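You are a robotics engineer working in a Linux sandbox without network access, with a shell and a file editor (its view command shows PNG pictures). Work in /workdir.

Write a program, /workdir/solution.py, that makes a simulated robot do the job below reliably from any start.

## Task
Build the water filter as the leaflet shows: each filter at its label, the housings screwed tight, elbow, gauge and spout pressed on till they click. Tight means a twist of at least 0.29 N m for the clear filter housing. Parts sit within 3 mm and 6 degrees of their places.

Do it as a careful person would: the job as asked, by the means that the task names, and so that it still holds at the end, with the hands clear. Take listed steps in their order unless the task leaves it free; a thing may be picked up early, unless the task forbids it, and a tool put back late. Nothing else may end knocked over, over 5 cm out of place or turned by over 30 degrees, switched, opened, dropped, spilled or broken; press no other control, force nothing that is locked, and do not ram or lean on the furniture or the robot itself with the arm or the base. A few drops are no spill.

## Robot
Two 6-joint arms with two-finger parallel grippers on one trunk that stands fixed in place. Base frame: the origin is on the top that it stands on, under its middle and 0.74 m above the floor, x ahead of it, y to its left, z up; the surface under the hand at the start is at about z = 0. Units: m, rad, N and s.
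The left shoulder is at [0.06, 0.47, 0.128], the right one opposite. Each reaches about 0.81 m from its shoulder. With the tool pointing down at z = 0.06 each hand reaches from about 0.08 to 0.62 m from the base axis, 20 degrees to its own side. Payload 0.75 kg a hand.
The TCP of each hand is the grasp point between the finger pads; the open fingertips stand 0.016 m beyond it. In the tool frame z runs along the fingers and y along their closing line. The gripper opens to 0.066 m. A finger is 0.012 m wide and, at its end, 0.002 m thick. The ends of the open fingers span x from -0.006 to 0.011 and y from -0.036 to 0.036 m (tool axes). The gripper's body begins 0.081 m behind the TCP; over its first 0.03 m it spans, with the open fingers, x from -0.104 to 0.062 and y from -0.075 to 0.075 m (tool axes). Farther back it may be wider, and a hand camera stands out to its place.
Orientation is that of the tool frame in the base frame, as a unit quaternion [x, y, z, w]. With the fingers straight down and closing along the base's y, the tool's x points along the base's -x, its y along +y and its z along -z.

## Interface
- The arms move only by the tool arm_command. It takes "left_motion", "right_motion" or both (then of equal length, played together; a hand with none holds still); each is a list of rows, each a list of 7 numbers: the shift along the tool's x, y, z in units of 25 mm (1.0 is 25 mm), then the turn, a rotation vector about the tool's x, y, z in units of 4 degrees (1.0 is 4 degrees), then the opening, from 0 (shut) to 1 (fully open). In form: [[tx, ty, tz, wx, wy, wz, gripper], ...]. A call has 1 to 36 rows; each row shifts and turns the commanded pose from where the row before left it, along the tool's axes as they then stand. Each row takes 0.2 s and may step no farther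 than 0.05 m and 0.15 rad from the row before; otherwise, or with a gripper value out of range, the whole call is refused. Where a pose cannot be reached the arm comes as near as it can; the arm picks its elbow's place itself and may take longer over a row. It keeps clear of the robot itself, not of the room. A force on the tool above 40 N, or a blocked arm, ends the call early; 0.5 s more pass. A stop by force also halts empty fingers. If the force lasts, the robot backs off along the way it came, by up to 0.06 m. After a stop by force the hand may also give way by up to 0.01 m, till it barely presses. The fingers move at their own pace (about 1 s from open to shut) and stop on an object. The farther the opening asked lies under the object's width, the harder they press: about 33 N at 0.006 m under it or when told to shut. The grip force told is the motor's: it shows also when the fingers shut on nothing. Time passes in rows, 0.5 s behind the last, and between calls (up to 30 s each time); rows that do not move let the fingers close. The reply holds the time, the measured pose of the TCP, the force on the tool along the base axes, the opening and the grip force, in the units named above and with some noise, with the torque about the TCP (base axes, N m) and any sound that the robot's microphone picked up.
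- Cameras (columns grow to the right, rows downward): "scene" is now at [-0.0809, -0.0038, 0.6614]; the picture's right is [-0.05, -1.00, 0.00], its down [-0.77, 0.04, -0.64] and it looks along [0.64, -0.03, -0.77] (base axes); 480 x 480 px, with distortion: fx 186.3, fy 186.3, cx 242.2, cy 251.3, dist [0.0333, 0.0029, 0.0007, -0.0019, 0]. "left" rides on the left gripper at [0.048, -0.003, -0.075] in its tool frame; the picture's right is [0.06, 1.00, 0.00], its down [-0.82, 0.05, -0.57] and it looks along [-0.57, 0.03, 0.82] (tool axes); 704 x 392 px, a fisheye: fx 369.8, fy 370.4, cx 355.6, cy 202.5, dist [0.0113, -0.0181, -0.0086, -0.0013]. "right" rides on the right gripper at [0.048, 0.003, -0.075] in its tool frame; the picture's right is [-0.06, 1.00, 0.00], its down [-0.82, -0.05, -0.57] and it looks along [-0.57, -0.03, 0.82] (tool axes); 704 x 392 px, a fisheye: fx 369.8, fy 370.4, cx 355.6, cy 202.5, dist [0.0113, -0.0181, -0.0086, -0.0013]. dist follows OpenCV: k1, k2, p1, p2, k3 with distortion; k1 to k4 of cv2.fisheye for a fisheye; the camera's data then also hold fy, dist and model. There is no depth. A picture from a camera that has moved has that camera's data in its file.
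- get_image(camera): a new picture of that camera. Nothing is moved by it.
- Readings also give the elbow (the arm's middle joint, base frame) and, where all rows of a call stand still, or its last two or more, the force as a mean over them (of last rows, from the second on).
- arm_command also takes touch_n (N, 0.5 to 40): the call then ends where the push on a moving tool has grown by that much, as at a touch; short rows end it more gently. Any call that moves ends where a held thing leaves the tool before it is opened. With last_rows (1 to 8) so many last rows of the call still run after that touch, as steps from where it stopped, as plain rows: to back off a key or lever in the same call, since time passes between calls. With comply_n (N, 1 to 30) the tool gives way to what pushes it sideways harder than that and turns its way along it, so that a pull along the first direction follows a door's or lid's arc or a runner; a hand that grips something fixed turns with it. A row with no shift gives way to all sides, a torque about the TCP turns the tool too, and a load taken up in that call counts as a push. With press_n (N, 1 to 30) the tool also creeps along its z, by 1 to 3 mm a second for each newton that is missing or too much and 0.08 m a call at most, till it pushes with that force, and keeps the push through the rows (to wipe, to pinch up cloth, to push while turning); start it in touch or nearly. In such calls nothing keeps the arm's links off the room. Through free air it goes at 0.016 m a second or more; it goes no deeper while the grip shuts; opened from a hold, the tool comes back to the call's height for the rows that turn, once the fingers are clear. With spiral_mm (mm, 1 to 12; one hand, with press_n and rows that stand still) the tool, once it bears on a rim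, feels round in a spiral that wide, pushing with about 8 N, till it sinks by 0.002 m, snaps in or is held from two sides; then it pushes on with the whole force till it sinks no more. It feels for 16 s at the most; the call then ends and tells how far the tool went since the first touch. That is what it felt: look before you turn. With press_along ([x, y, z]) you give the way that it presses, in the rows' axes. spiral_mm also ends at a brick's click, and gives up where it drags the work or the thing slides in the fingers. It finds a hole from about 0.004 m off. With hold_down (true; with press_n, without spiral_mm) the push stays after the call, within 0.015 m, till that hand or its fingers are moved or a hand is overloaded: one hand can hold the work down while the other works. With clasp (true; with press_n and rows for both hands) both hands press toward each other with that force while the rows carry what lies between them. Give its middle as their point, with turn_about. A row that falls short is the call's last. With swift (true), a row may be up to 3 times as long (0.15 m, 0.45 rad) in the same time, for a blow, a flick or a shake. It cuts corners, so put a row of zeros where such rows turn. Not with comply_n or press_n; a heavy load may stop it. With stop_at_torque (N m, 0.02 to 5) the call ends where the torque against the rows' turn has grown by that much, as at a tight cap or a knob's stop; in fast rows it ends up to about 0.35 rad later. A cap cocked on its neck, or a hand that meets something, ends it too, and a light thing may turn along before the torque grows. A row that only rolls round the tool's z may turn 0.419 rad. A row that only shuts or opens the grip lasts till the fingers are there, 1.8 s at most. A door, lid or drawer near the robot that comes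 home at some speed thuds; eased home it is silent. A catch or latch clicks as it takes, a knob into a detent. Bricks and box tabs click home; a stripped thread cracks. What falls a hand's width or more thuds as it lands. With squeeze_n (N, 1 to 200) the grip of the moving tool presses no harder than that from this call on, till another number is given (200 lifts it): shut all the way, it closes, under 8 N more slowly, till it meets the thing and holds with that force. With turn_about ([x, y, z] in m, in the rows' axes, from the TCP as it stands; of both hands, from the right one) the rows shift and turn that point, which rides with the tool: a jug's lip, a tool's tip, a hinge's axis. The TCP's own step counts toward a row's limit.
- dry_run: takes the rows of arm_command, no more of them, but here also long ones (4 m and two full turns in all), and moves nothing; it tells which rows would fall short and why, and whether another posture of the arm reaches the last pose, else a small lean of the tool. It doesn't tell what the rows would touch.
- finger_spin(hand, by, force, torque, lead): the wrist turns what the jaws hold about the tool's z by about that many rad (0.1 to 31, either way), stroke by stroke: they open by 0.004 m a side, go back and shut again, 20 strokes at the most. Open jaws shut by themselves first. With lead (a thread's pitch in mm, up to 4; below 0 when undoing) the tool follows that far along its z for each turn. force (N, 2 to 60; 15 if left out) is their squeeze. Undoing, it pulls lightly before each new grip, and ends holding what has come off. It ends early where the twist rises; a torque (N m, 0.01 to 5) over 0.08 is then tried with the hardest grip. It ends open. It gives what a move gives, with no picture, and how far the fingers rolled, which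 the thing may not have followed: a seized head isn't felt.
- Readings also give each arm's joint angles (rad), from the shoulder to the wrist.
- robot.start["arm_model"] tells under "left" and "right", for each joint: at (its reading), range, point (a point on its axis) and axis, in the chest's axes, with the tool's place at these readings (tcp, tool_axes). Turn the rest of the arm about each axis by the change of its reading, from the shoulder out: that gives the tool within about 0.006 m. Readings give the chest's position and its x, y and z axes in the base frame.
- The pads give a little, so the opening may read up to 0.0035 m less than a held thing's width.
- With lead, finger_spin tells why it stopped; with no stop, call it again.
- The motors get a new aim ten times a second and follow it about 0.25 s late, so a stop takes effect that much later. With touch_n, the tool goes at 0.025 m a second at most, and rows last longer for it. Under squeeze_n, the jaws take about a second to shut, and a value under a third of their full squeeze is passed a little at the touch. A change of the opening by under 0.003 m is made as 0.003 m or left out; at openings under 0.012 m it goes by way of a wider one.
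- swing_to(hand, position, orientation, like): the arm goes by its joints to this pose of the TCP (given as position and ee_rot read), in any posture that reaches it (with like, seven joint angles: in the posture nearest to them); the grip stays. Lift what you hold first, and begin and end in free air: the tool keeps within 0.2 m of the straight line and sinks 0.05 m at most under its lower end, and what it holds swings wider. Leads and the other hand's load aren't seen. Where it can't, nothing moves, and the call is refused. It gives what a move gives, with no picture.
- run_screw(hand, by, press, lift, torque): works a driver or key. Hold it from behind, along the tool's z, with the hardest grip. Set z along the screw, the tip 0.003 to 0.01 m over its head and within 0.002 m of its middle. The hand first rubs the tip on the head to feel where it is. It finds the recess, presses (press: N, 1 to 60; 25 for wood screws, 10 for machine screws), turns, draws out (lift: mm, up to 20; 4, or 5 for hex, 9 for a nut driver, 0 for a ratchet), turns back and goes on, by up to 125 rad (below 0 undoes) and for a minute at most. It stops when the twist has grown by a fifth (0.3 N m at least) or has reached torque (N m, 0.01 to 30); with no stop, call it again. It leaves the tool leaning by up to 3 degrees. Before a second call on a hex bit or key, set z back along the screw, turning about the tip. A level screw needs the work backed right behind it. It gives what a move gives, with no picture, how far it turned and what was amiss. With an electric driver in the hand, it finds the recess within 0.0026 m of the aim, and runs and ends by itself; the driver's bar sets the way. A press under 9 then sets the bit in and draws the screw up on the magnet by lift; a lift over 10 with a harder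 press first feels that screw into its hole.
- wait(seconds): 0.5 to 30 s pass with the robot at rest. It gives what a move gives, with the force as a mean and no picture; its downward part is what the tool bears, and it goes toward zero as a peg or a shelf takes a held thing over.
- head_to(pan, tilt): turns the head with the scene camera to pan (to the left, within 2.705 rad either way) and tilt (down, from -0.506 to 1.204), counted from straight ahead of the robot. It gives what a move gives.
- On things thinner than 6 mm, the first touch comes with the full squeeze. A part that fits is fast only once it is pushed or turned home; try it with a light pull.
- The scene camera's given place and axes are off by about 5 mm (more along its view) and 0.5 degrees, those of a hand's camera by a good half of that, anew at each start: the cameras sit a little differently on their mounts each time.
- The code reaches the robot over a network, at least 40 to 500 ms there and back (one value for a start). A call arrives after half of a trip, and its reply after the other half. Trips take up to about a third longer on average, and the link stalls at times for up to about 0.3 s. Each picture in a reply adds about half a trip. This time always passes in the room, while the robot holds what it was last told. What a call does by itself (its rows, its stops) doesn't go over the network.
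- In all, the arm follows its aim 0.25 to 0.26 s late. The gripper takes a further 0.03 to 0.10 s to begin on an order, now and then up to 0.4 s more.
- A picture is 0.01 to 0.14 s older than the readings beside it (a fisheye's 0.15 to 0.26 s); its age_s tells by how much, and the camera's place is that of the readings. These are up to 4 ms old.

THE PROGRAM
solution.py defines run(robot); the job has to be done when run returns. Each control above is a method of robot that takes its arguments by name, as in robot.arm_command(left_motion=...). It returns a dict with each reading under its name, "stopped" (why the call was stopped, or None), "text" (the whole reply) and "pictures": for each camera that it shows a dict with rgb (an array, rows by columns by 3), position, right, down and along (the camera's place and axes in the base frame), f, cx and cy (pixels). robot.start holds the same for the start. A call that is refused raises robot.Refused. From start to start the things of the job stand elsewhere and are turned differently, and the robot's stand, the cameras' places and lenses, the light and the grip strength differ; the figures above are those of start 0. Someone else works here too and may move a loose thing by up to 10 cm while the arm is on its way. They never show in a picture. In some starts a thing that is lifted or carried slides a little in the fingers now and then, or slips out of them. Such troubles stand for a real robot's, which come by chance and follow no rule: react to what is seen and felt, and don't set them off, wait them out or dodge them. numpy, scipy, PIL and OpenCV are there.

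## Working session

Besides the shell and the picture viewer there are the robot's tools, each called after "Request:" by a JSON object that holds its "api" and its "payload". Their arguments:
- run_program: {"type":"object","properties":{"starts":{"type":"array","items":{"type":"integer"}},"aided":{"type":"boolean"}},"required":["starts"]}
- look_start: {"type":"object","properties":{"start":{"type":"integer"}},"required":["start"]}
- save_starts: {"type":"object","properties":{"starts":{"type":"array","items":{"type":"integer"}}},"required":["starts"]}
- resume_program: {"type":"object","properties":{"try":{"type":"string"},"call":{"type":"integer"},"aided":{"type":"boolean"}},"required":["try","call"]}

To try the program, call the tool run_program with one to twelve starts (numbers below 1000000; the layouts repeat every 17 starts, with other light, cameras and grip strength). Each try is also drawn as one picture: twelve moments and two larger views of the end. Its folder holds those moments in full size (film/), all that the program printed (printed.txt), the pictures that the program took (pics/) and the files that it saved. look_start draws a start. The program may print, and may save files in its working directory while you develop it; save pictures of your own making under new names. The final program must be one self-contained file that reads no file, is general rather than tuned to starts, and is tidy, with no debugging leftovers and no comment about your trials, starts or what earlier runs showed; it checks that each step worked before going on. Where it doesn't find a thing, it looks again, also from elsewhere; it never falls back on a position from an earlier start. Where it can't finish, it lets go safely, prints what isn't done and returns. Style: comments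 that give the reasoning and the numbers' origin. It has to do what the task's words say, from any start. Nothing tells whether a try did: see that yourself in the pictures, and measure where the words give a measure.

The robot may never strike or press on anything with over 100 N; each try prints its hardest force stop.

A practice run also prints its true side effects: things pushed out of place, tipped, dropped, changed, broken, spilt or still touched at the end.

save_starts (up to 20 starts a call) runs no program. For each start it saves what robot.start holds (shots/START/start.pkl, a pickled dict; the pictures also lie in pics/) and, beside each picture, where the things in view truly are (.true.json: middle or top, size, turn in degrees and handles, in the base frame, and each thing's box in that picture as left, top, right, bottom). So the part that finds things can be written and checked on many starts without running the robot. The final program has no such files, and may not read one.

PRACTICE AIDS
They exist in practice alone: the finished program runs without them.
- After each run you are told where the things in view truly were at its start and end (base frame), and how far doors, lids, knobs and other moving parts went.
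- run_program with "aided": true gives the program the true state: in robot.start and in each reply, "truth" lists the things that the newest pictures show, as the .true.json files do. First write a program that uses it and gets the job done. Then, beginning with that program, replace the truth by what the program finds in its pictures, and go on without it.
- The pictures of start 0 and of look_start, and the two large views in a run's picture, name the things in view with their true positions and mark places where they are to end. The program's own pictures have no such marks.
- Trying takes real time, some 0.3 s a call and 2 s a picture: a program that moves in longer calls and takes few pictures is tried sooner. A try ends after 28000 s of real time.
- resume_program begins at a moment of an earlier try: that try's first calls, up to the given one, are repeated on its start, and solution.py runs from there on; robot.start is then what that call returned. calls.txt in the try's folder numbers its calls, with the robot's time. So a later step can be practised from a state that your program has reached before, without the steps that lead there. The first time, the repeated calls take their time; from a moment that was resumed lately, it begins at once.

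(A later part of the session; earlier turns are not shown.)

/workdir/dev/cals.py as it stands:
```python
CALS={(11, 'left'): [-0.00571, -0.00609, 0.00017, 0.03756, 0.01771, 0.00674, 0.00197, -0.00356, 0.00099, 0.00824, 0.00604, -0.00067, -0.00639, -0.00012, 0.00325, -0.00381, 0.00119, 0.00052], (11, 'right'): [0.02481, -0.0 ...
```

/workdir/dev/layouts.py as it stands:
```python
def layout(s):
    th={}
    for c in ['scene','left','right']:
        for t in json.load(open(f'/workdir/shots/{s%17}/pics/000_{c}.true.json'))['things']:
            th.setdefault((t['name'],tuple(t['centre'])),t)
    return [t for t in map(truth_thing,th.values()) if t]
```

```bash
cd /workdir && cat dev/devlib.py dev/m.py dev/mock.py dev/ctx.sh
```

```text
import pickle, time as _time, traceback
np.set_printoptions(precision=1, suppress=True, linewidth=200)
_OUT=[None]; _CALLS=[]; _LAST={}; _ALL={}
def LOG(*a):
    if _OUT[0] is None: _OUT[0]=open('out.txt','w')
    print('[%d %.0fs]'%(len(_CALLS)-1,_LAST.get('time',0)),*a,file=_OUT[0],flush=True)
_STD=('time','left_','right_','chest','head pan','left joints allow','right joints allow','taken','stops so far')
def truth_thing(t):
    KINDS={'base':BASE,'ring':RING,'sediment':FILTER,'carbon':FILTER,'resin':FILTER,'housing':HOUSING,'elbow':ELBOW,'gauge':GAUGE,'spout':SPOUT,'leaflet':LEAFLET,'grey tray':LEFT_TRAY}
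    n=[k for k in KINDS if k in t['name']]
    if not n: return None
    n=n[0];K=KINDS[n]
    if 'pose' in t: T=Thing(n,K if n!='grey tray' or t['pose'][1,3]>0 else RIGHT_TRAY,t['pose']);T.tilt=0;return T
    R=turn('z',t['yaw']*DEG);h=t['size'][2]
    off={'base':(0,0.012),'elbow':(0.008,0),'spout':(0,0.032)}.get(n,(0,0))
    if n=='spout': R=R@turn('x',t['tilt']*DEG)
    if n in('leaflet','grey tray'): R=R@turn('z',np.pi/2)
    if n=='grey tray' and t['size'][0]<0.21: K=RIGHT_TRAY
    T=Thing(n,K,shift(*t['centre'])@R@shift(*off,-h/2));T.tilt=t['tilt'];return T
def SEEN(msg,thing,share=None,base=None):
    ts=[t for t in map(truth_thing,_LAST.get('truth',[])) if t and t.kind is thing.kind]
    if msg=='calibrated' and ts: _ALL['gauge']=thing.pose@inverse(ts[0].pose)
    G=_ALL.get('gauge',np.eye(4));tb=[t for t in map(truth_thing,_LAST.get('truth',[])) if t and t.kind is BASE]
    if base and distance(np.r_[thing.place[:2],PLATE*MM],base.solids())<5*MM:
        thing=Thing(thing.name,thing.kind,inverse(base.pose)@thing.pose);msg+=' onbase'
        if tb: G=inverse(tb[0].pose)
    for t in ts: t.pose=G@t.pose
    o='%s %s %s'%(msg,thing.name,'' if share is None else '%.2f'%share)
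    if thing.pose is not None:
        o+=' at %s lean %.1f'%(thing.place/MM,lean_of(thing.pose)/DEG)+('' if thing.kind.round else ' yaw %.1f'%(yaw_of(thing.pose)/DEG))
        if ts:
            t=min(ts,key=lambda t:norm(t.place-thing.place))
            o+=' ERR %s'%((thing.place-t.place)/MM)+('' if thing.kind.round else ' %.1f'%(wrap(yaw_of(thing.pose)-yaw_of(t.pose))/DEG))+(' tilt %s'%t.tilt if t.tilt else '')+(' '+t.name if t.kind is FILTER else '')
    LOG(o)
def _light(reply):
    r=dict(reply)
    if r.get('pictures'): r['pictures']={c:{k:v for k,v in p.items() if k!='rgb'} for c,p in r['pictures'].items()}
    return r
class DEVROBOT:
    def __init__(s,robot):
        s.robot=robot;s.start=robot.start;s.Refused=robot.Refused;_CALLS.append(('start',{},_light(robot.start),_time.time()));_LAST.update(_light(robot.start))
    def __getattr__(s,name):
        def f(**args):
            try: reply=getattr(s.robot,name)(**args)
            except s.Refused as e:
                _CALLS.append((name,args,str(e),_time.time()));raise
            _CALLS.append((name,args,_light(reply),_time.time()));_LAST.update(_light(reply))
            extra=[l for l in reply['text'].split('\n') if l and not l.startswith(_STD)]
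            if extra or reply['stopped']: LOG('  >>',name,{k:v for k,v in args.items() if 'motion' not in k},extra,reply['stopped'] if not extra else '')
            if len(_CALLS)%50==0: DEVSAVE()
            return reply
        return f
def DEVSAVE():
    pickle.dump(_CALLS,open('calls.pkl','wb'))

_STATES={}
def DEVSTATE(job,name):
    T=job.things
    _STATES[name]=dict(call=len(_CALLS)-1,poses=[t.pose for t in T],mounted=[T.index(t) for t in job.mounted],filters=[T.index(t) for t in job.filters],arms=[(a.errors,a.slack,a.gap) for a in job.arms],labels=job.labels)
    pickle.dump(_STATES,open('states.pkl','wb'))
import sys,os,glob,ast
tail=os.environ.get('TAIL');src=''.join(open(f).read() for f in sorted(glob.glob('/workdir/src/*.py'))+['/workdir/dev/devlib.py']+([tail] if tail else [])+['/workdir/dev/mock.py'])
for st in map(int,sys.argv[1:]):
    os.makedirs(f'/tmp/m/{st}',exist_ok=True);os.chdir(f'/tmp/m/{st}');open('all.py','w').write(src)
    g={};exec(compile(src,f'/tmp/m/{st}/all.py','exec'),g);m=g['Mock'](st,ast.literal_eval(os.environ.get('EV','[]')));t0=g['_time'].time()
    g['run'](m);print(st,m.verdict(),'sim %.0fs cpu %.0fs calls %d pics %d real %.0fs'%(m.t,m.own,len(g['_CALLS']),m.npic,g['_time'].time()-t0),m.worst,flush=True)
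    from PIL import Image;Image.fromarray(m.last).save('last.png')
"""A crude stand-in for the robot: kinematics, dead bands, supports, a ray caster.  exec'd after the solution."""
import json,sys,os
exec(open('/workdir/dev/layouts.py').read())
WHITE,BLUEC,BLACK,ORANGE,GREY=(215,212,208),(40,90,170),(25,25,28),(200,110,40),(115,118,128)
def looks(t):
    k=t.kind
    if k is BASE:
        o=[(box((-199,199),(-66,42),(8,33.3)),WHITE)]+[(post(r,30,z,x,y),c) for x,y in SOCKETS for r,z,c in((23.2,51.4,BLUEC),(6,68,(20,50,110)))]+[(post(5,30,47.4,x,y),BLUEC) for x,y in NIPPLES]
        for (x,y),c in zip(LABELS,(WHITE,BLACK,ORANGE)): o+=[(box((x-7.3,x+7.3),(y-7.3,y+7.3),(33,34)),BLACK),(box((x-6,x+6),(y-6,y+6),(33,34.05)),c)]
        return o+[(box((-196,196),(-63,39),(7.4,33.95)),WHITE)]
    if k is RING:
        P=[(26.25*np.cos(a),26.25*np.sin(a),2) for a in np.linspace(0,2*np.pi,25)]
        return [(rod(np.array(a)*1.05-np.array(b)*.05,b,2.5),BLACK) for a,b in zip(P,P[1:])]
    if k is FILTER: return [(post(18.5,0,99),{'sediment':WHITE,'carbon':BLACK,'resin':ORANGE}[t.name]),(post(19,95,99.8),WHITE),(post(19,0,5),WHITE),(post(7,95,99.85),BLACK)]
    if k is HOUSING: return [(post(28.7,0,19),BLUEC),(post(27.2,19,120),None)]
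    if k is ELBOW: return [(post(11.1,0,19),WHITE),(post(8.3,18,33.5),WHITE),(post(6.1,18,36),WHITE),(rod((0,0,27.7),(-23.5,0,27.7),7),WHITE),(rod((0,0,27.7),(-27.5,0,27.7),5.5),BLUEC)]
    if k is GAUGE: return [(post(11,0,24),(150,130,60)),(post(20,23,35.4),(50,50,55)),(post(18.2,24,35.5),WHITE),(post(2,24,36.1),BLACK),(box((0,15),(-.5,.5),(35,36),DIAL[0]),(200,30,30))]+[(box((14,17),(-.4,.4),(35,35.6),d),BLACK) for d in DIAL]
    if k is SPOUT: return [(post(11,0,42),(170,170,175)),(post(4.2,40,151),(170,170,175))]+[(rod(a,b,4.2),(170,170,175)) for a,b in zip(NECK[::2],NECK[2::2])]
    if k is LEAFLET: return [(box((0,2),(-210,210),(2,293),shift(-0.097)@turn('y',25.5*DEG)),WHITE)]
    hx,hy=140,110 if k is LEFT_TRAY else 100
    return [(s,GREY) for s in k.solids]+[(box((-hx,hx),(-hy,hy),(0,4)),GREY)]
class Mock:
    class Refused(Exception): pass
    def __init__(s,st,events=()):
        s.start=pickle.load(open(f'/workdir/shots/{st%17}/start.pkl','rb'));s.rng=np.random.default_rng(st);s.T=layout(st);s.t=0;s.events=list(events)
        s.base=[t for t in s.T if t.kind is BASE][0];s.A={};s.rays={};s.heard=[];s.worst=(1,'');s.npic=0;s.cpu=_time.process_time();s.own=0
        for t in s.T: t.screw=0;t.snapped=False;t.pushed=False;t.torque=0
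        for h in('left','right'):
            l=Link(s);a=s.A[h]=Arm(l,h);a.errors=s.rng.normal(size=18)*LIKELY_ERRORS*0.8;a.j=a.q;a.cmd=a.chain(a.j+a.sag(a.j))[-1];a.g=OPEN;a.F=0;a.M=0;a.squeeze=33;a.f=0
        s.start['truth']=s.truth()
    def truth(s): return [{'name':t.name,'pose':t.pose.copy()} for t in s.T]
    def support(s,t,p):
        r=apply(inverse(s.base.pose),[p])[0]/MM
        if abs(r[0])<200 and -67<r[1]<43:
            ds=min(norm(r[:2]-np.array(SOCKETS)));dn=min(norm(r[:2]-np.array(NIPPLES)))
            if t.kind is RING: z=(34 if t.pushed else 44) if ds<2.5 else 52
            elif t.kind is FILTER: z=52 if ds<2.5 or r[2]<66 else 68
            elif t.kind is HOUSING: z=47-9*min(t.screw/20,1) if ds<2 or r[2]<50.5 else 52
            else: z=(34 if t.snapped else 35) if dn<2 or r[2]<46 else 48
            return z*MM
        for tr in s.T:
            if tr.kind in(LEFT_TRAY,RIGHT_TRAY) and (abs(apply(inverse(tr.pose),[p])[0,:2])<[0.14,0.105]).all(): return 0.012 if t.kind is RING else 0.004
        return 0
    def drop(s,t):
        t.pose=upright(t.pose);t.pose[2,3]=s.support(t,t.place)
        r=apply(inverse(s.base.pose),[t.place])[0]/MM;P=np.array(SOCKETS+NIPPLES);d=norm(r[:2]-P)
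        if d.min()<5 and r[2]<{RING:50,FILTER:60,HOUSING:50}.get(t.kind,40): t.pose[:2,3]=t.fixed=apply(s.base.pose,[[*P[d.argmin()]*MM,0]])[0,:2]
    def row(s,a,row,opt):
        row=np.array(row);v=row[:6]*ROW_UNITS;a.cmd=a.cmd@from_vector(v);T0=a.tool_at(a.j)
        c=a.unchain(a.cmd@shift(*s.rng.normal(size=3)*0.0002));c=np.clip(c,a.ends[:,0]-0.02,a.ends[:,1]+0.02);sag=a.sag(c);c=c-sag
        d=np.array([2.4e-3,-sag[1]*31/36,6.5e-3,3e-3,3.2e-3,3e-3]);a.j=np.clip(a.j,c-d,c+d);a.c=c;T=a.tool_at(a.j);a.F=0;a.M=0;stop=None
        def block(depth):
            a.F=2000*depth;d=a.bearing_down(a.j,T[:3,3],1)-a.bearing_down(a.j,T[:3,3],0)
            a.j=a.j-d*depth/(T-a.tool_at(a.j+d))[2,3]
        t=a.held
        if t:
            if t.kind is HOUSING and t.place[2]<0.05 and t.place[2]>0.03:
                t.screw-=wrap(yaw_of(T@a.hold)-yaw_of(T0@a.hold));t.screw=min(t.screw,20+a.squeeze*0.02/5)
                a.M=0.05+max(0,t.screw-20)*5;t.torque=max(t.torque,a.M)
                if a.M>0.05+opt.get('stop_at_torque',9): stop='torque'
            p=(T@a.hold)[:3,3];depth=s.support(t,p)-p[2]
            if depth>0:
                block(depth)
                if t.kind in(ELBOW,GAUGE,SPOUT) and p[2]+depth<0.036 and p[2]+depth>0.033 and a.F>15 and not t.snapped: t.snapped=True;s.heard.append('heard: snap')
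            t.pose=a.tool_at(a.j)@a.hold
            if getattr(t,'fixed',None) is not None and t.place[2]<0.0475:
                s.strain=max(s.strain,norm(apply(t.pose,[[0,0,t.kind.grips[a.f][2,3]]])[0,:2]-t.fixed));t.pose=upright(t.pose);t.pose[:2,3]=t.fixed
            for e in s.events:
                if e[0] in('slip','slide') and e[1] in t.name and t.place[2]>0.06:
                    s.events.remove(e);LOG('MOCK',e)
                    if e[0]=='slip': s.drop(t);a.held=None;stop='the held thing left the tool'
                    else: a.hold=inverse(T)@shift(z=-0.006)@T@a.hold
                    break
        else:
            tip=apply(T,lattice([-0.003,0.008],[0],[TIP]));tip=tip[tip[:,2].argmin()]
            for t in s.T:
                if norm(tip[:2]-t.place[:2])<0.012:
                    if t.kind is RING and 0.046<a.g<0.055 and t.place[2]>0.03:
                        if tip[2]<0.039: t.pushed=True;s.drop(t)
                        if tip[2]<0.038: block(0.038-tip[2])
                    if t.kind in(ELBOW,GAUGE) and a.g<0.003 and tip[2]<t.place[2]+0.036:
                        block(t.place[2]+0.036-tip[2])
                        if a.F>15 and not t.snapped: t.snapped=True;s.drop(t);s.heard.append('heard: snap')
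                for e in s.events:
                    if e[0]=='move' and e[1] in t.name and norm(tip-t.place)<e[3]:
                        s.events.remove(e);LOG('MOCK',e);D=shift(*e[2])
                        for u in s.T:
                            if u is t or t is s.base and 0.03<u.place[2] and not any(b.held is u for b in s.A.values()): u.pose=D@u.pose
                        break
        g=row[6]*OPEN;only=not v.any()
        if only and abs(g-a.g)>0.002 and not(a.held and g<a.g): s.t+=0.7
        if not only: g=np.clip(g,a.g-0.013,a.g+0.013)
        if a.held and g>a.g+0.001: s.drop(a.held);a.held=None
        if not a.held and g<a.g:
            for t in sorted(s.T,key=lambda t:t.kind is not HOUSING):
                if not hasattr(t.kind,'grips') or a.held: continue
                p=apply(inverse(t.pose)@T,[PAD])[0];y=(inverse(t.pose)@T)[:3,1]
                if not -0.001<p[2]<t.kind.height+0.003: continue
                w=t.kind.widths[0];mid=np.zeros(2)
                if t.kind is RING: mid=unit(p[:2])*0.02625
                if t.kind is ELBOW and abs(y[0])>0.7: w=0.0355;mid=np.array([-0.00925,0])
                if t.kind is ELBOW and abs(y[0])<0.7 and p[0]<-0.009: w=0.014;mid=np.array([-0.015,0]);y=unit(y*[1,1,0])
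                off=np.r_[p[:2]-mid,0];side=off@y
                if g<w<a.g and abs(side)<(a.g-w)/2 and norm(off-side*y)<0.005:
                    LOG('MOCK gripped',t.name,'off',off/MM,'z %.1f'%(p[2]/MM))
                    if t.place[2]<0.03: t.pose=t.pose@shift(*side*y)
                    a.held=t;a.hold=inverse(T)@t.pose;a.g=w
        if not a.held: a.g=g
        o=s.A['left' if a.side=='right' else 'right'];o.link.state[o.side+'_finger_gap']=o.g
        if v.any(): s.trace.append((a.j.copy(),a.g))
        if stop: a.cmd=a.chain(a.j+a.sag(a.j))[-1]
        return stop
    def enter(s): d=_time.process_time()-s.cpu;s.t+=d+0.25;s.own+=d
    def arm_command(s,left_motion=None,right_motion=None,**opt):
        s.enter();a=s.A['left' if left_motion else 'right'];rows=left_motion or right_motion;s.heard=[];s.trace=[];stop=None;s.strain=0
        a.squeeze=min(33,opt.get('squeeze_n',a.squeeze))
        for r in rows:
            v=np.array(r[:6])*ROW_UNITS
            if not np.isfinite(r).all() or norm(v[:3])>0.05 or norm(v[3:])>(0.15 if v[:5].any() else 0.419) or not 0<=r[6]<=1 or len(rows)>36: raise s.Refused('row %s'%v)
        for r in rows:
            s.t+=0.2;stop=s.row(a,r,opt)
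            if stop: break
        s.t+=0.5
        if s.strain>0.003: LOG('MOCK strain %.1f'%(s.strain/MM))
        if os.environ.get('DBG'): LOG('        cmd',(a.c-a.j)[1:3]*1000)
        if s.trace:
            o=s.A['left' if a.side=='right' else 'right'];Q=np.array([q for q,_ in s.trace]);g=s.trace[-1][1]
            for n,sol in[(t.name,t.solids()) for t in s.T if t is not a.held and t.kind is not RING]+[('furniture',FURNITURE),('other arm',o.solids(o.j))]:
                c=a.clearance(Q,sol,g,load=False).min()
                if c<0.0015: LOG('MOCK CLOSE',a.side,n,'%.1f'%(c/MM))
                s.worst=min(s.worst,(round(c,4),n))
        r={'stopped':stop,'text':'\n'.join(s.heard),'time':s.t,'pictures':{},'truth':s.truth()}
        for h,a in s.A.items():
            T=a.chain(a.j)[-1];j=np.zeros(7);j[a.real]=a.j*a.sign
            r.update({h+'_position':T[:3,3].round(4),h+'_joint angles':j.round(3),h+'_finger_gap':a.g,h+'_gripper_force':33*bool(a.held),h+'_wrist_force':[0,0,round(a.F+1,1)],h+'_moment':[0,0,a.M]})
        s.cpu=_time.process_time();return r
    def get_image(s,camera):
        s.enter();p=dict(s.start['pictures'][camera]);H,W=p['rgb'].shape[:2];s.npic+=1
        if camera=='scene': C=camera_pose(p)@from_vector([.004,-.004,.005,.006,-.005,.004])
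        else:
            a=s.A[camera];N=a.chain(a.j)[-1]@a.mount;C=a.tool_at(a.j)@a.eye()
            p.update(position=N[:3,3].round(4),right=N[:3,0].round(4),down=N[:3,1].round(4),along=N[:3,2].round(4))
        if camera not in s.rays:
            K=np.array([[p['f'],0,p['cx']],[0,p['fy'],p['cy']],[0,0,1]]);uv=np.stack(np.meshgrid(np.arange(W),np.arange(H)),-1).reshape(-1,1,2).astype(float)
            xy=(cv2.fisheye if p['model']=='fisheye' else cv2).undistortPoints(uv,K,np.array(p['dist'],float)).reshape(H,W,2)
            s.rays[camera]=np.float32(unit(np.dstack([np.clip(xy,-9,9),np.ones((H,W))])))+np.float32(1e-7),View(p,C)
        rays,V=s.rays[camera];V.pose=C;D=rays@np.float32(C[:3,:3].T)
        depth=np.where(D[...,2]<-0.05,-C[2,3]/D[...,2],9).astype(np.float32);x=C[0,3]+depth*D[...,0]
        im=(np.float32([150,100,62])*(1+0.1*np.sin(x*300)+0.06*np.sin(x*1100))[...,None]).astype(np.float32);im[(x>0.75)|(depth>5)]=(120,108,100)
        items=[(t.pose@P,z,c) for t in s.T for (P,z),c in looks(t)]
        for h,a in s.A.items():
            a.link.state[h+'_finger_gap']=a.g
            if h!=camera: items+=[(P,z*0.85,(30,30,30)) for P,z in a.solids(a.j)]
        G=lattice(*[[-1,0,1]]*3)
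        for P,z,c in sorted(items,key=lambda i:i[2] is None):
            pts=apply(P,G*z[:3])
            if ((pts-C[:3,3])@C[:3,2]).max()<0: continue
            uv=V.project(pts);m=2+0.1*np.ptp(uv,axis=0).max();(u0,v0),(u1,v1)=np.clip(uv.min(0)-m,0,[W,H]).astype(int),np.clip(uv.max(0)+m,0,[W,H]).astype(int)
            if u1<=u0 or v1<=v0: continue
            d=np.moveaxis(D[v0:v1,u0:u1]@np.float32(P[:3,:3]),-1,0)+np.float32(1e-9);o=np.float32((C[:3,3]-P[:3,3])@P[:3,:3]);z=np.float32(z)
            def slab(k): m=-o[k]/d[k];w=z[k]/abs(d[k]);return m-w,m+w
            n2,f2=slab(2)
            if z[3]:
                A=d[0]**2+d[1]**2;B=(o[0]*d[0]+o[1]*d[1])/A;E=B*B-(o[0]**2+o[1]**2-z[3]**2)/A;w=np.sqrt(np.maximum(E,0));n,f=-B-w,-B+w
            else:
                (n0,f0),(n1,f1)=slab(0),slab(1);n,f=np.maximum(n0,n1),np.minimum(f0,f1)
            near=np.maximum(n,n2);hit=(near<np.minimum(f,f2))&(near>0)&(near<depth[v0:v1,u0:u1]);sub=im[v0:v1,u0:u1]
            if c is None: sub[hit]=sub[hit]*0.8+np.float32([150,180,200])*0.2
            else: sub[hit]=np.float32(c)*np.where(n2>n,1,0.8)[hit][:,None];depth[v0:v1,u0:u1][hit]=near[hit]
        p['rgb']=np.uint8(np.clip(cv2.GaussianBlur(im,(0,0),0.8)+s.rng.standard_normal((H,W,1),np.float32)*2,0,255));s.last=p['rgb']
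        s.cpu=_time.process_time();return {'stopped':None,'text':'','pictures':{camera:p},'truth':s.truth()}
    def verdict(s):
        bad=[]
        for t in s.T:
            r=inverse(s.base.pose)@t.pose;k={'sediment':0,'carbon':1,'resin':2,'elbow':0,'gauge':1,'spout':2}.get(t.name)
            if not hasattr(t.kind,'grips'): continue
            P=np.array(SOCKETS if t.kind.round else NIPPLES);P=P if k is None else P[k:k+1]
            ok=norm(r[:2,3]/MM-P).min()<3 and abs(r[2,3]/MM-{FILTER:52,HOUSING:38}.get(t.kind,34))<1.5
            if not t.kind.round: ok&=t.snapped and abs(yaw_of(r))<4*DEG
            if t.kind is HOUSING: ok&=t.torque>0.3
            if not ok: bad.append(t.name)
        return 'BAD %s'%bad if bad else 'OK'
#!/bin/bash
# ctx.sh file pattern before exclude
f=$1; [ -f "$f" ] || f=/tmp/m/$1/out.txt
grep -v "${4:-zzz}" $f | grep -m1 -B$3 -A${5:-0} "$2" | sed 's/  */ /g' | cut -c1-125; echo
```

```bash
cd /workdir && cat /tmp/m/r{0..16}.txt | cut -c1-150; for s in 5 8 11; do dev/ctx.sh $s "TROUBLE" 8 creep; done
```

```text
5 housing 3: no clear way for the left arm
1 0 BAD ['housing'] sim 961s cpu 39s calls 628 pics 160 real 66s ((0.0017), 'base')
1 1 OK sim 972s cpu 36s calls 626 pics 153 real 63s ((0.0025), 'base')
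1 2 OK sim 968s cpu 38s calls 639 pics 159 real 65s ((0.003), 'base')
1 3 OK sim 990s cpu 40s calls 653 pics 155 real 67s ((0.0025), 'base')
1 4 BAD ['elbow'] sim 958s cpu 35s calls 637 pics 155 real 59s ((0.0026), 'base')
5 gauge: no clear way for the left arm
1 5 BAD ['gauge'] sim 960s cpu 40s calls 610 pics 144 real 64s ((0.0028), 'base')
1 filter 1: the filter doesn't sit on its pin
1 6 OK sim 1043s cpu 39s calls 687 pics 162 real 65s ((0.0024), 'base')
5 spout: the spout has clicked, but doesn't look straight
1 7 BAD ['spout'] sim 1026s cpu 39s calls 736 pics 209 real 69s ((0.0028), 'base')
5 gauge: no clear way for the left arm
1 8 BAD ['gauge'] sim 948s cpu 37s calls 594 pics 147 real 60s ((0.0019), 'housing')
1 9 OK sim 919s cpu 33s calls 615 pics 151 real 55s ((0.0021), 'base')
5 spout: no clear way for the right arm
2 withdrawing: no clear way for the right arm
1 10 BAD ['spout'] sim 873s cpu 39s calls 584 pics 145 real 62s ((-0.0079), 'furniture')
5 gauge: no clear way for the left arm
1 11 BAD ['gauge'] sim 998s cpu 42s calls 625 pics 144 real 66s ((0.0025), 'base')
1 12 OK sim 962s cpu 34s calls 641 pics 157 real 58s ((0.003), 'base')
1 13 OK sim 996s cpu 38s calls 667 pics 163 real 63s ((0.002), 'base')
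1 14 OK sim 980s cpu 36s calls 654 pics 153 real 61s ((0.0028), 'base')
1 15 OK sim 1015s cpu 35s calls 671 pics 163 real 61s ((0.0032), 'base')
4 spout: no clear way for the right arm
1 16 OK sim 997s cpu 40s calls 651 pics 159 real 63s ((0.0023), 'base')
[529 815s] inspect 1 gauge 0.95 at [120.7 1.2 29.3] lean 0.6 yaw 75.0 ERR [-0.1 0.1 0.1] -0.0
[536 825s] plan gauge left grip 0 16 turn 0 [0.6 inf]
[539 833s] inspect 1 gauge 0.95 at [121.1 2.3 -0.2] lean 0.3 yaw 75.1 ERR [-0.1 0.2 -0.2] 0.0
[543 839s] MOCK gripped gauge off [0.3 0.5 0. ] z 28.1
[544 841s] gripped gap 38.5 33 [0 0 1]
[545 842s] face right [140. 44. 1.6] cost 11.7
[546 848s] no route left [13.2 12.6 12.8] 0.2 from [-1.4 0.5 1.5 -0. 1.2 -0.6] to [-1.3 0.1 1.9 -0. 1.1 1.5] ends [18.7 14. ]
[547 853s] no route left [14.4 13.7 14. ] 0.2 from [-1.4 0.5 1.5 -0. 1.2 -0.6] to [-1.3 0.1 1.9 -0. 1.1 1.5] ends [18.7 14. ]
[547 853s] TROUBLE no clear way for the left arm

[523 813s] station 52 miss [-0.2 -0.7 -1.3]
[531 822s] register 59 base 0.86 at [276.6 115.9 -0.3] lean 0.3 yaw 34.0 ERR [ 0.5 1.3 -0.3] -0.2
[531 822s] register 191 base 0.86 at [276.9 114.4 0.5] lean 0.4 yaw 34.2 ERR [ 0.7 -0.3 0.5] -0.0
[531 822s] inspect 2 onbase gauge 0.88 at [-170.6 -32.4 34.9] lean 0.5 yaw 0.3 ERR [-0.6 -0.4 -0.1] 0.3
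[531 822s] plan turn gauge left grip 0 16 stroke -0 of -0 [3.4 3.6]
[531 822s] face right [60. 20. 1.2] cost 3.0
[532 829s] no route left [40. -2.4 14.3] 0.1 from [-2.1 -0. 2.2 1. 1.2 -1.9] to [-1.3 0.5 1.2 0. 1.5 0.1] ends [40. 14.3]
[533 834s] no route left [40. -2.4 14.3] 0.1 from [-2.1 -0. 2.2 1. 1.2 -1.9] to [-1.3 0.5 1.2 0. 1.5 0.1] ends [40. 14.3]
[533 834s] TROUBLE no clear way for the left arm

[533 821s] inspect 1 gauge 0.95 at [101. 61.8 31. ] lean 1.2 yaw 14.9 ERR [0.2 0.6 0.7] -0.1
[545 836s] plan gauge left grip 0 16 turn 0 [0.7 inf]
[548 849s] inspect 1 gauge 0.95 at [99.3 62.2 0.4] lean 0.3 yaw 15.2 ERR [-0.1 0.4 0.4] 0.0
[552 854s] MOCK gripped gauge off [ 0.4 -0. 0. ] z 28.4
[553 856s] gripped gap 38.5 33 [0 0 1]
[554 857s] face right [100. 32. 1.6] cost 9.0
[555 862s] no route left [12.5 10.6 14. ] 0.3 from [-1.5 0.3 1.7 0. 1.1 0.3] to [-1.3 -0. 2. 0. 1.1 1.9] ends [19. 14.]
[556 866s] no route left [12.5 10.6 14. ] 0.3 from [-1.5 0.3 1.7 0. 1.1 0.3] to [-1.3 -0. 2. 0. 1.1 1.9] ends [19. 14.]
[556 866s] TROUBLE no clear way for the left arm
```

```bash
cd /workdir && cat dev/p1.py dev/layouts.py dev/pre2.py; for s in 0 16 10; do dev/ctx.sh $s "TROUBLE" 10 creep; done
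```

```text
import sys,glob,json,pickle
for f in sorted(glob.glob('/workdir/src/*.py'))+['/workdir/dev/devlib.py','/workdir/dev/layouts.py']: exec(open(f).read())
_OUT[0]=sys.stdout
class R_: pass
def world(st,upto):
    r=R_();r.start=pickle.load(open(f'/workdir/shots/{st%17}/start.pkl','rb'));j=Job(r);T=layout(st);j.unseen=[]
    for t in j.things:
        u=[u for u in T if u.kind is t.kind][0];T.remove(u);t.pose=u.pose
    L=[(t,s,z) for ts,z in((j.rings,34),(j.filters,52),(j.housings,38)) for t,s in zip(ts,SOCKETS)]+[(t,s,34) for t,s in zip(j.fittings,NIPPLES)]
    for t,s,z in L[:upto]: t.pose=j.base.pose@shift(*np.r_[s,z]*MM);j.mounted.add(t)
    return j
if __name__=='__main__':
  for st in range(17):
    j=world(st,9);e=j.fittings[0];S=j.base.pose@shift(*np.r_[NIPPLES[0],34]*MM)
    C=np.array([j.grip_costs(a,e,S)[:,0]+ELBOW.awkward for a in j.arms])
    print(st,'base',j.base.place[:2]/MM,'%.0f'%(yaw_of(j.base.pose)/DEG),'d',[int(norm((S[:3,3]-a.shoulder)[:2])/MM) for a in j.arms],' '.join('%s%d/%d:%.1f'%('LR'[a],(0,180,90,270)[f//5],TILTS[f%5],C[a,f]) for a,f in sorted(zip(*np.nonzero(np.isfinite(C))),key=lambda k:C[k])[:5]))
  j=world(0,9);e=j.fittings[0];S=j.base.pose@shift(*np.r_[NIPPLES[0],34]*MM);a=j.arms[0]
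  for t in(35,40,45,50,55,60,65,70):
    q=a.joints_near(S@pinch((-9.25,0,28),90,t));print(t,q*DEG**-1,a.clearance(q,j.solids(e),0.055)/MM)
def layout(s):
    th={}
    for c in ['scene','left','right']:
        for t in json.load(open(f'/workdir/shots/{s%17}/pics/000_{c}.true.json'))['things']:
            th.setdefault((t['name'],tuple(t['centre'])),t)
    return [t for t in map(truth_thing,th.values()) if t]
import sys,pickle,time,json
for f in('10_geom','20_shapes','25_vision','30_arm','40_room','50_lookout'): exec(open(f'/workdir/src/{f}.py').read())
exec(open('/workdir/dev/cals.py').read());exec(open('/workdir/dev/devlib.py').read());exec(open('/workdir/dev/layouts.py').read());_OUT[0]=sys.stdout
from PIL import Image
np.set_printoptions(precision=2, suppress=True, linewidth=200)
class R_: pass
def arms(st):
    r=R_();r.start=pickle.load(open(f'/workdir/shots/{st}/start.pkl','rb'));A={}
    for h in('left','right'):
        A[h]=Arm(Link(r),h)
        if (st,h) in CALS: A[h].errors=np.array(CALS[st,h]);A[h].errors[8]-=0.002
    return A
def view(A,l):
    h=l[1];p=l[2]['pictures'][h]
    if h=='scene': return View(p,camera_pose(p))
    a=A[h];q=a.unchain(camera_pose(p)@inverse(a.mount));T=a.tool_at(q);g=l[3].get(h+'_finger_gap',0.066) if len(l)>3 and isinstance(l[3],dict) else 0.066
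    v=View(p,T@a.eye(),[apply(T,finger(s,g)) for s in(1,-1)]);v.tool=T;v.q=q;v.rgb=p['rgb'];return v
def draw(v,things,others=(),k=3,box=None,size=None):
    pts=[]
    for t in things:
        e=visible_edges(t,v,others)
        if len(e)==0: continue
        P,N,sc,off,ok=find_edges(e,t.pose,v,3);pts.append(np.c_[v.project(P),ok&(abs(off)<1.2)])
    pts=np.vstack(pts) if pts else np.array([[352,196,0]])
    if box is None:
        p0=pts if len(things)==1 else v.project(apply(things[0].pose,things[0].kind.edges[:,:3]))
        c=(p0[:,:2].min(0)+p0[:,:2].max(0))/2;r=max(np.ptp(p0[:,:2],axis=0).max()/2+12,30);box=(c[0]-r,c[1]-r,c[0]+r,c[1]+r);k=(size or 330)/(2*r)
    im=cv2.warpAffine(np.uint8(np.clip((v.colour-12)*(0.75+0.25*v.clear[...,None])+[0,0,30]*(1-v.clear[...,None]),0,255)),np.array([[k,0,-k*box[0]],[0,k,-k*box[1]]]),(int(round(k*(box[2]-box[0]))),int(round(k*(box[3]-box[1])))),flags=cv2.INTER_CUBIC)
    for u in pts: cv2.circle(im,(int((u[0]-box[0])*k*16),int((u[1]-box[1])*k*16)),20,(0,255,0) if u[2] else (255,0,0),-1,cv2.LINE_AA,4)
    return np.ascontiguousarray(im[::-1,::-1] if v.fisheye else im)
def sheet(ims,cols,out='/tmp/a.png'):
    while len(ims)%cols: ims.append(ims[0]*0)
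    Image.fromarray(np.vstack([np.hstack(ims[i:i+cols]) for i in range(0,len(ims),cols)])).save(out)
_L={}
def log(n):
    import glob
    if n not in _L: _L[n]=pickle.load(open(glob.glob(f'/workdir/runs/{n}*/log.pkl')[0],'rb'))
    return _L[n]
def truths(l): return [t for t in map(truth_thing,l[2]['truth']) if t]
import glob,re
class Run:
    def __init__(s,n,st):
        s.d=glob.glob(f'/workdir/runs/{n}_start{st}')[0];s.C=pickle.load(open(s.d+'/calls.pkl','rb'));s.st=st;s.text=open(s.d+'/out.txt').read()
        r=R_();r.start=s.C[0][2];r.Refused=KeyError;s.r=r;s.w=Lookout(r)
        E=re.findall(r'array\(\[(.*?)\]\)',s.text)
        for a,e in zip(s.w.arms,E[-2:]): a.errors=np.array(eval(e))/1000
        s.pics=[i for i,c in enumerate(s.C) if c[0]=='get_image']
        m=re.findall(r'calibrated base +at \[(.*?)\].*yaw (\S+)',s.text)[-1];b=shift(*np.array(m[0].split(),float)/1000)@turn('z',float(m[1])*DEG)
        s.G=b@inverse([t for t in layout(st) if t.kind is BASE][0].pose)
    def rgb(s,i):
        c=s.C[i][1]['camera'];f=sorted(f for f in glob.glob(s.d+'/pics/*.png') if not f.split('/')[-1].startswith('000'))
        return np.array(Image.open(f[s.pics.index(i)]))
    def view(s,i):
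        for c in s.C[1:i]:
            if isinstance(c[2],dict): s.w.link.state.update(c[2])
        h=s.C[i][1]['camera'];rep=copy.deepcopy(s.C[i][2]);rep['pictures'][h]['rgb']=s.rgb(i);s.r.get_image=lambda camera:rep
        v=View(rep['pictures'][h],camera_pose(rep['pictures'][h])) if h=='scene' else s.w.look(s.w.arms[h=='right']);v.rgb=rep['pictures'][h]['rgb'];return v
    def truth(s,i=None):
        T=layout(s.st) if i is None else [t for t in map(truth_thing,s.C[i][2]['truth']) if t]
        for t in T: t.pose=s.G@t.pose
        return T
[399 594s] inspect 2 onbase housing 0.75 at [-0.1 -0. 38.2] lean 0.7 ERR [-0.1 -0. 0.2]
[399 594s] check housing [-0.1 -0. 0.2] askew 0.7
[399 594s] STEP housing 3 0
[399 594s] plan housing left grip 3 8 turn 22 [3.2 inf]
[401 602s] inspect 1 housing 0.68 at [276.6 347.3 5.7] lean 0.6 ERR [-1.6 0.1 1.7]
[404 605s] MOCK gripped housing off [1.9 1.1 0. ] z 100.4
[405 607s] gripped gap 54.0 33 [0 0 1]
[406 609s] face right [40. 32. 1.2] cost 11.8
[407 612s] no route left [25.7 40. 14.8] 0.6 from [-0.7 0.2 1.8 0.2 1.9 -2.8] to [-1.4 0.5 0.8 0.4 1.1 -0.5] ends [25.7 14.8]
[408 615s] no route left [25.7 40. 14.8] 0.6 from [-0.7 0.2 1.8 0.2 1.9 -2.8] to [-1.4 0.5 0.8 0.4 1.1 -0.5] ends [25.7 14.8]
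[408 615s] TROUBLE no clear way for the left arm

[570 877s] >> arm_command {} ['heard: snap'] 
[570 877s] press 6 [-0.2 -0.7 -1. ] [ 0. 0. 14.3]
[576 883s] register 65 base 0.84 at [289.7 32.5 -0.7] lean 0.3 yaw -27.5 ERR [ 1.3 0.1 -0.7] -0.0
[576 883s] register 160 base 0.86 at [288.9 32.7 -0.7] lean 0.3 yaw -27.5 ERR [ 0.5 0.3 -0.7] -0.0
[576 883s] inspect 2 onbase gauge 0.95 at [-170.9 -32.5 34.7] lean 0.6 yaw 0.0 ERR [-0.9 -0.5 0.7] 0.0
[576 883s] check gauge [-0.9 -0.5 0.7] askew 0.6
[576 883s] STEP spout 0
[576 883s] plan spout right grip 0 -14 turn 0 [inf 1.5]
[576 883s] no route right [12.2 20.1 0.5] 0.4 from [ 1.5 0.8 0.7 -0. 1.6 0.9] to [ 0.6 0.8 1. -0.6 2.1 2.4] ends [12.2 19.6]
[577 891s] no route right [12.2 20.1 0.5] 0.4 from [ 1.5 0.8 0.7 -0. 1.6 0.9] to [ 0.6 0.8 1. -0.6 2.1 2.4] ends [12.2 19.6]
[577 891s] TROUBLE no clear way for the right arm

[582 862s] inspect 2 onbase spout 0.93 at [170. -0.1 34.9] lean 0.0 yaw 23.1 ERR [ 0. -0.1 -0.1] 0.1
[582 862s] plan turn spout left grip 0 -10 stroke -23 of -23 [ 4.3 12.3]
[582 862s] no route right [-10.8 -10.8 40. ] 0.1 from [ 1.6 0.5 1.7 -1.6 0.6 2. ] to [ 1.1 0.1 1.8 0.5 0.9 -0.9] ends [-10.8 
[582 862s] no route right [-10.8 -10.8 40. ] 0.1 from [ 1.6 0.5 1.7 -1.6 0.6 2. ] to [ 0.9 0. 2.1 1.1 0.7 -1.5] ends [-10.8 4
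[582 862s] no route right [-10.8 -10.8 40. ] 0.1 from [ 1.6 0.5 1.7 -1.6 0.6 2. ] to [ 1.3 -0. 1.9 0.1 0.7 -0.1] ends [-10.8 
[582 862s] no route right [-10.8 -10.8 17.6] 0.2 from [ 1.6 0.5 1.7 -1.6 0.6 2. ] to [ 1.1 0.2 1.7 0.5 0.8 -0.9] ends [-10.8 
[582 862s] no route right [-10.8 -10.8 40. ] 0.2 from [ 1.6 0.5 1.7 -1.6 0.6 2. ] to [ 1.2 0.2 1.4 0.3 1.2 -0.6] ends [-10.8 
[582 862s] no route right [-10.8 -10.8 40. ] 0.2 from [ 1.6 0.5 1.7 -1.6 0.6 2. ] to [ 1.3 0.4 0.9 0. 1.6 -0.1] ends [-10.8 4
[582 862s] face right NONE
[582 862s] no route right [-10.8 -10.8 40. ] 0.1 from [ 1.6 0.5 1.7 -1.6 0.6 2. ] to [ 0. -0.4 1.7 0. 1.8 0. ] ends [-10.8 40
[582 862s] TROUBLE no clear way for the right arm
```

```bash
cd /workdir && grep -A400 "STEP spout 0" /tmp/m/10/out.txt | grep -v "register\|no route" | head -40 | sed 's/  */ /g' | cut -c1-130; echo; grep -A400 "STEP elbow 0" /tmp/m/4/out.txt | grep -B400 "STEP gauge" | grep -v "register\|creep" | tail -22 | sed 's/  */ /g' | cut -c1-130; echo;  grep -A400 "STEP spout 0" /tmp/m/7/out.txt | grep -v "register\|creep" | head -32 | sed 's/  */ /g' | cut -c1-130
```

```text
[553 822s] STEP spout 0
[553 822s] plan spout right grip 1 -7 turn 2 [inf 3.9]
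[555 827s] inspect 1 spout 0.89 at [ 417.4 -364.5 5.2] lean 3.9 yaw 88.5 ERR [ 1.3 -0. 0.3] 0.1
[558 832s] creep [ 0.2 -0.7 2. ] sup 1.0 bend 2.28 [ 6.2 -5. ]
[559 833s] creep [ 0.4 -0.3 0.5] sup 1.0 bend 2.28 [6.5 1.3]
[559 833s] MOCK gripped spout off [-1.2 -3.8 0. ] z 56.6
[560 834s] gripped gap 8.0 33 [0 0 1]
[561 836s] face left [260. 32. 1.2] cost 1.7
[565 845s] inspect 2 onbase spout 0.94 at [171. 0.1 68.1] lean 0.7 yaw 36.8 ERR [-0.3 0.5 -0.4] 6.8
[565 845s] creep [-0.7 0.7 16.1] sup 1.0 bend 1.42 [6.5 5. ]
[565 845s] MOCK CLOSE right furniture -2.7
[566 848s] creep [ 0.1 -1.1 -3.7] sup 1.0 bend 1.37 [11.7 -5. ]
[566 848s] MOCK CLOSE right furniture -3.4
[567 849s] creep [-0.4 -0.5 -2.8] sup 1.0 bend 1.37 [-12. -5.]
[567 849s] MOCK CLOSE right furniture -3.3
[568 850s] creep [-0.4 -0.1 -0.4] sup 1.0 bend 1.37 [-12. -5.]
[570 850s] inspect 2 onbase spout 0.93 at [170.6 -0.4 52. ] lean 0.1 yaw 30.2 ERR [ 0.1 -0.3 -0. ] 7.0
[570 850s] station 52 miss [-0.1 0.7 -0. ]
[570 850s] creep [-0.1 0.7 9. ] sup 1.0 bend 1.37 [-12. -5.]
[570 850s] MOCK CLOSE right furniture -4.1
[571 851s] creep [-0.2 1.1 8.9] sup 1.0 bend 1.37 [12. -4.6]
[571 851s] MOCK CLOSE right furniture -4.8
[572 852s] creep [-0.6 1.2 6. ] sup 1.0 bend 1.36 [11.9 -4.6]
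[572 852s] MOCK CLOSE right furniture -5.2
[573 853s] creep [-0.8 1.7 3.5] sup 1.0 bend 1.36 [11.7 5. ]
[573 853s] MOCK CLOSE right furniture -5.3
[574 854s] creep [-0.7 2.2 1.4] sup 1.0 bend 1.36 [12.1 5. ]
[574 854s] MOCK CLOSE right furniture -5.4
[575 855s] creep [-0.8 2. -0.2] sup 1.0 bend 1.36 [12.1 -1. ]
[575 855s] creep [-0.8 2. 6.8] sup 1.0 bend 1.36 [12.1 -1. ]
[575 855s] MOCK CLOSE right furniture -5.5
[576 856s] creep [-1. 2.2 1.7] sup 1.0 bend 1.37 [11.3 5. ]
[576 856s] MOCK CLOSE right furniture -5.5
[577 857s] creep [-1.1 2.3 -0.7] sup 1.0 bend 1.37 [10.7 5. ]
[578 859s] MOCK CLOSE right furniture -7.9
[582 862s] inspect 2 onbase spout 0.93 at [170. -0.1 34.9] lean 0.0 yaw 23.1 ERR [ 0. -0.1 -0.1] 0.1
[582 862s] plan turn spout left grip 0 -10 stroke -23 of -23 [ 4.3 12.3]
[582 862s] face right NONE
[582 862s] TROUBLE no clear way for the right arm
[582 862s] STEP spout 1

[465 705s] plan elbow right grip 9 0 turn 4 [inf 7.8]
[467 712s] inspect 1 elbow 0.73 at [ 277.7 -363.5 4.3] lean 1.3 yaw -67.4 ERR [1.5 0.1 0.3] 23.0
[471 717s] MOCK gripped elbow off [-0.2 -0. 0. ] z 28.0
[472 719s] gripped gap 16.5 33 [0 0 1]
[473 721s] face left [300. 32. 1.] cost 3.0
[477 730s] inspect 2 onbase elbow 0.56 at [-170.8 18.8 68.5] lean 2.4 yaw 58.5 ERR [-0.1 -0.2 -0. ] 21.4
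[482 735s] inspect 2 onbase elbow 0.55 at [-170. 17.9 52.3] lean 0.1 yaw 59.7 ERR [-0.1 -0.1 -0.1] 21.1
[482 735s] station 52 miss [-0.1 0.1 0.3]
[493 746s] inspect 2 onbase elbow 0.61 at [-170.2 17.6 34.9] lean 0.6 yaw 60.9 ERR [-0.2 -0.4 -0.1] 22.0
[493 746s] plan turn elbow left grip 2 0 stroke -61 of -61 [7.9 inf]
[493 746s] face right [80. 32. 1.2] cost 1.6
[497 753s] inspect 2 onbase elbow 0.52 at [-170.6 17.4 35.3] lean 0.3 yaw 60.7 ERR [-0.6 -0.6 0.3] 21.8
[502 760s] MOCK gripped elbow off [-0.1 -0.4 0. ] z 28.3
[503 762s] gripped gap 16.5 33 [0 0 1]
[506 765s] inspect 2 onbase elbow 0.50 at [-169.8 18.2 36.5] lean 1.7 yaw 6.6 ERR [0.2 0.2 0.2] 28.7
[509 767s] inspect 2 onbase elbow 0.48 at [-169.6 18.2 35.7] lean 2.9 yaw -1.4 ERR [0.4 0.2 0.5] 27.4
[510 769s] press 6 [ 0.3 0.4 -0.2] [ 0. 0. 11.1]
[511 770s] >> arm_command {} ['heard: snap'] 
[511 770s] press 9 [ 0.2 0.7 -1.2] [ 0. 0. 18.9]
[517 776s] inspect 2 onbase elbow 0.43 at [-169.8 18.1 34. ] lean 0.9 yaw -2.4 ERR [0.2 0.1 0. ] 26.4
[517 776s] check elbow [0.2 0.1 0. ] askew 2.4
[517 776s] STEP gauge 0

[576 841s] STEP spout 0
[576 841s] plan spout right grip 0 -14 turn 21 [inf 2.6]
[579 852s] inspect 1 spout 0.93 at [ 434.8 -388.9 5.2] lean 3.1 yaw 93.2 ERR [ 0.3 -1.5 0.9] -0.1
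[583 857s] MOCK gripped spout off [-3.4 2. 0. ] z 56.2
[584 859s] gripped gap 8.0 33 [0 0 1]
[585 861s] face left [280. 32. 1.] cost 0.3
[590 876s] inspect 2 onbase spout 0.92 at [172.3 -3.8 66.7] lean 0.8 yaw -45.4 ERR [ 0.1 -0. 0.2] -0.1
[594 880s] inspect 2 onbase spout 0.92 at [170.1 -0.2 51.8] lean 0.1 yaw -44.5 ERR [ 0.1 -0.2 0.3] 0.4
[594 880s] station 52 miss [ 0.2 -0.2 -0.2]
[603 889s] inspect 2 onbase spout 0.94 at [170.2 -0.2 35.2] lean 0.2 yaw -44.9 ERR [ 0.2 -0.2 0.2] 0.5
[603 889s] plan turn spout left grip 0 -5 stroke 30 of 45 [ 5.1 12. ]
[603 889s] face right [100. 32. 1.] cost 0.4
[607 894s] inspect 2 onbase spout 0.95 at [170.1 0.1 34.9] lean 0.4 yaw -45.4 ERR [ 0.1 0.1 -0.1] 0.0
[611 900s] MOCK gripped spout off [ 1.1 -3. 0. ] z 54.9
[612 902s] gripped gap 8.0 33 [0 0 1]
[615 904s] inspect 2 onbase spout 0.95 at [170.1 -0.2 35. ] lean 0.4 yaw -15.4 ERR [ 0.1 -0.2 -0. ] -0.1
[620 910s] inspect 2 onbase spout 0.96 at [170.2 -0.1 34.9] lean 0.2 yaw -15.3 ERR [ 0.2 -0.1 -0.1] 0.0
[620 910s] plan turn spout left grip 0 -6 stroke 15 of 15 [ 3.5 12. ]
[620 910s] face right [80. 32. 1.] cost 0.6
[624 914s] inspect 2 onbase spout 0.90 at [169.9 -0.5 34.7] lean 0.3 yaw -15.2 ERR [-0.1 -0.5 -0.3] 0.1
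[628 920s] MOCK gripped spout off [ 0.3 -3.4 0. ] z 55.8
[629 922s] gripped gap 8.0 33 [0 0 1]
[632 924s] inspect 2 onbase spout 0.92 at [169.9 -0.4 34.9] lean 0.0 yaw -6.6 ERR [-0.1 -0.4 -0.1] -6.7
[635 926s] inspect 2 onbase spout 0.86 at [169.9 -0.3 34.9] lean 0.1 yaw -0.1 ERR [-0.1 -0.3 -0.1] -6.8
[636 928s] >> arm_command {} ['heard: snap'] 
[636 928s] press 6 [ 0.7 -0.4 -0.9] [ 0. 0. 19.]
[642 934s] inspect 2 onbase spout 0.92 at [169.9 -0.3 33.8] lean 0.1 yaw 6.6 ERR [-0.1 -0.3 -0.2] -0.1
[642 934s] check spout [-0.1 -0.3 -0.2] askew 6.6
[642 934s] TROUBLE the spout has clicked, but doesn't look straight
[642 934s] STEP spout 1
[642 934s] plan turn spout left grip 0 -8 stroke -7 of -7 [ 4.1 12.1]
[642 934s] face right [100. 32. 1.] cost 0.6
```

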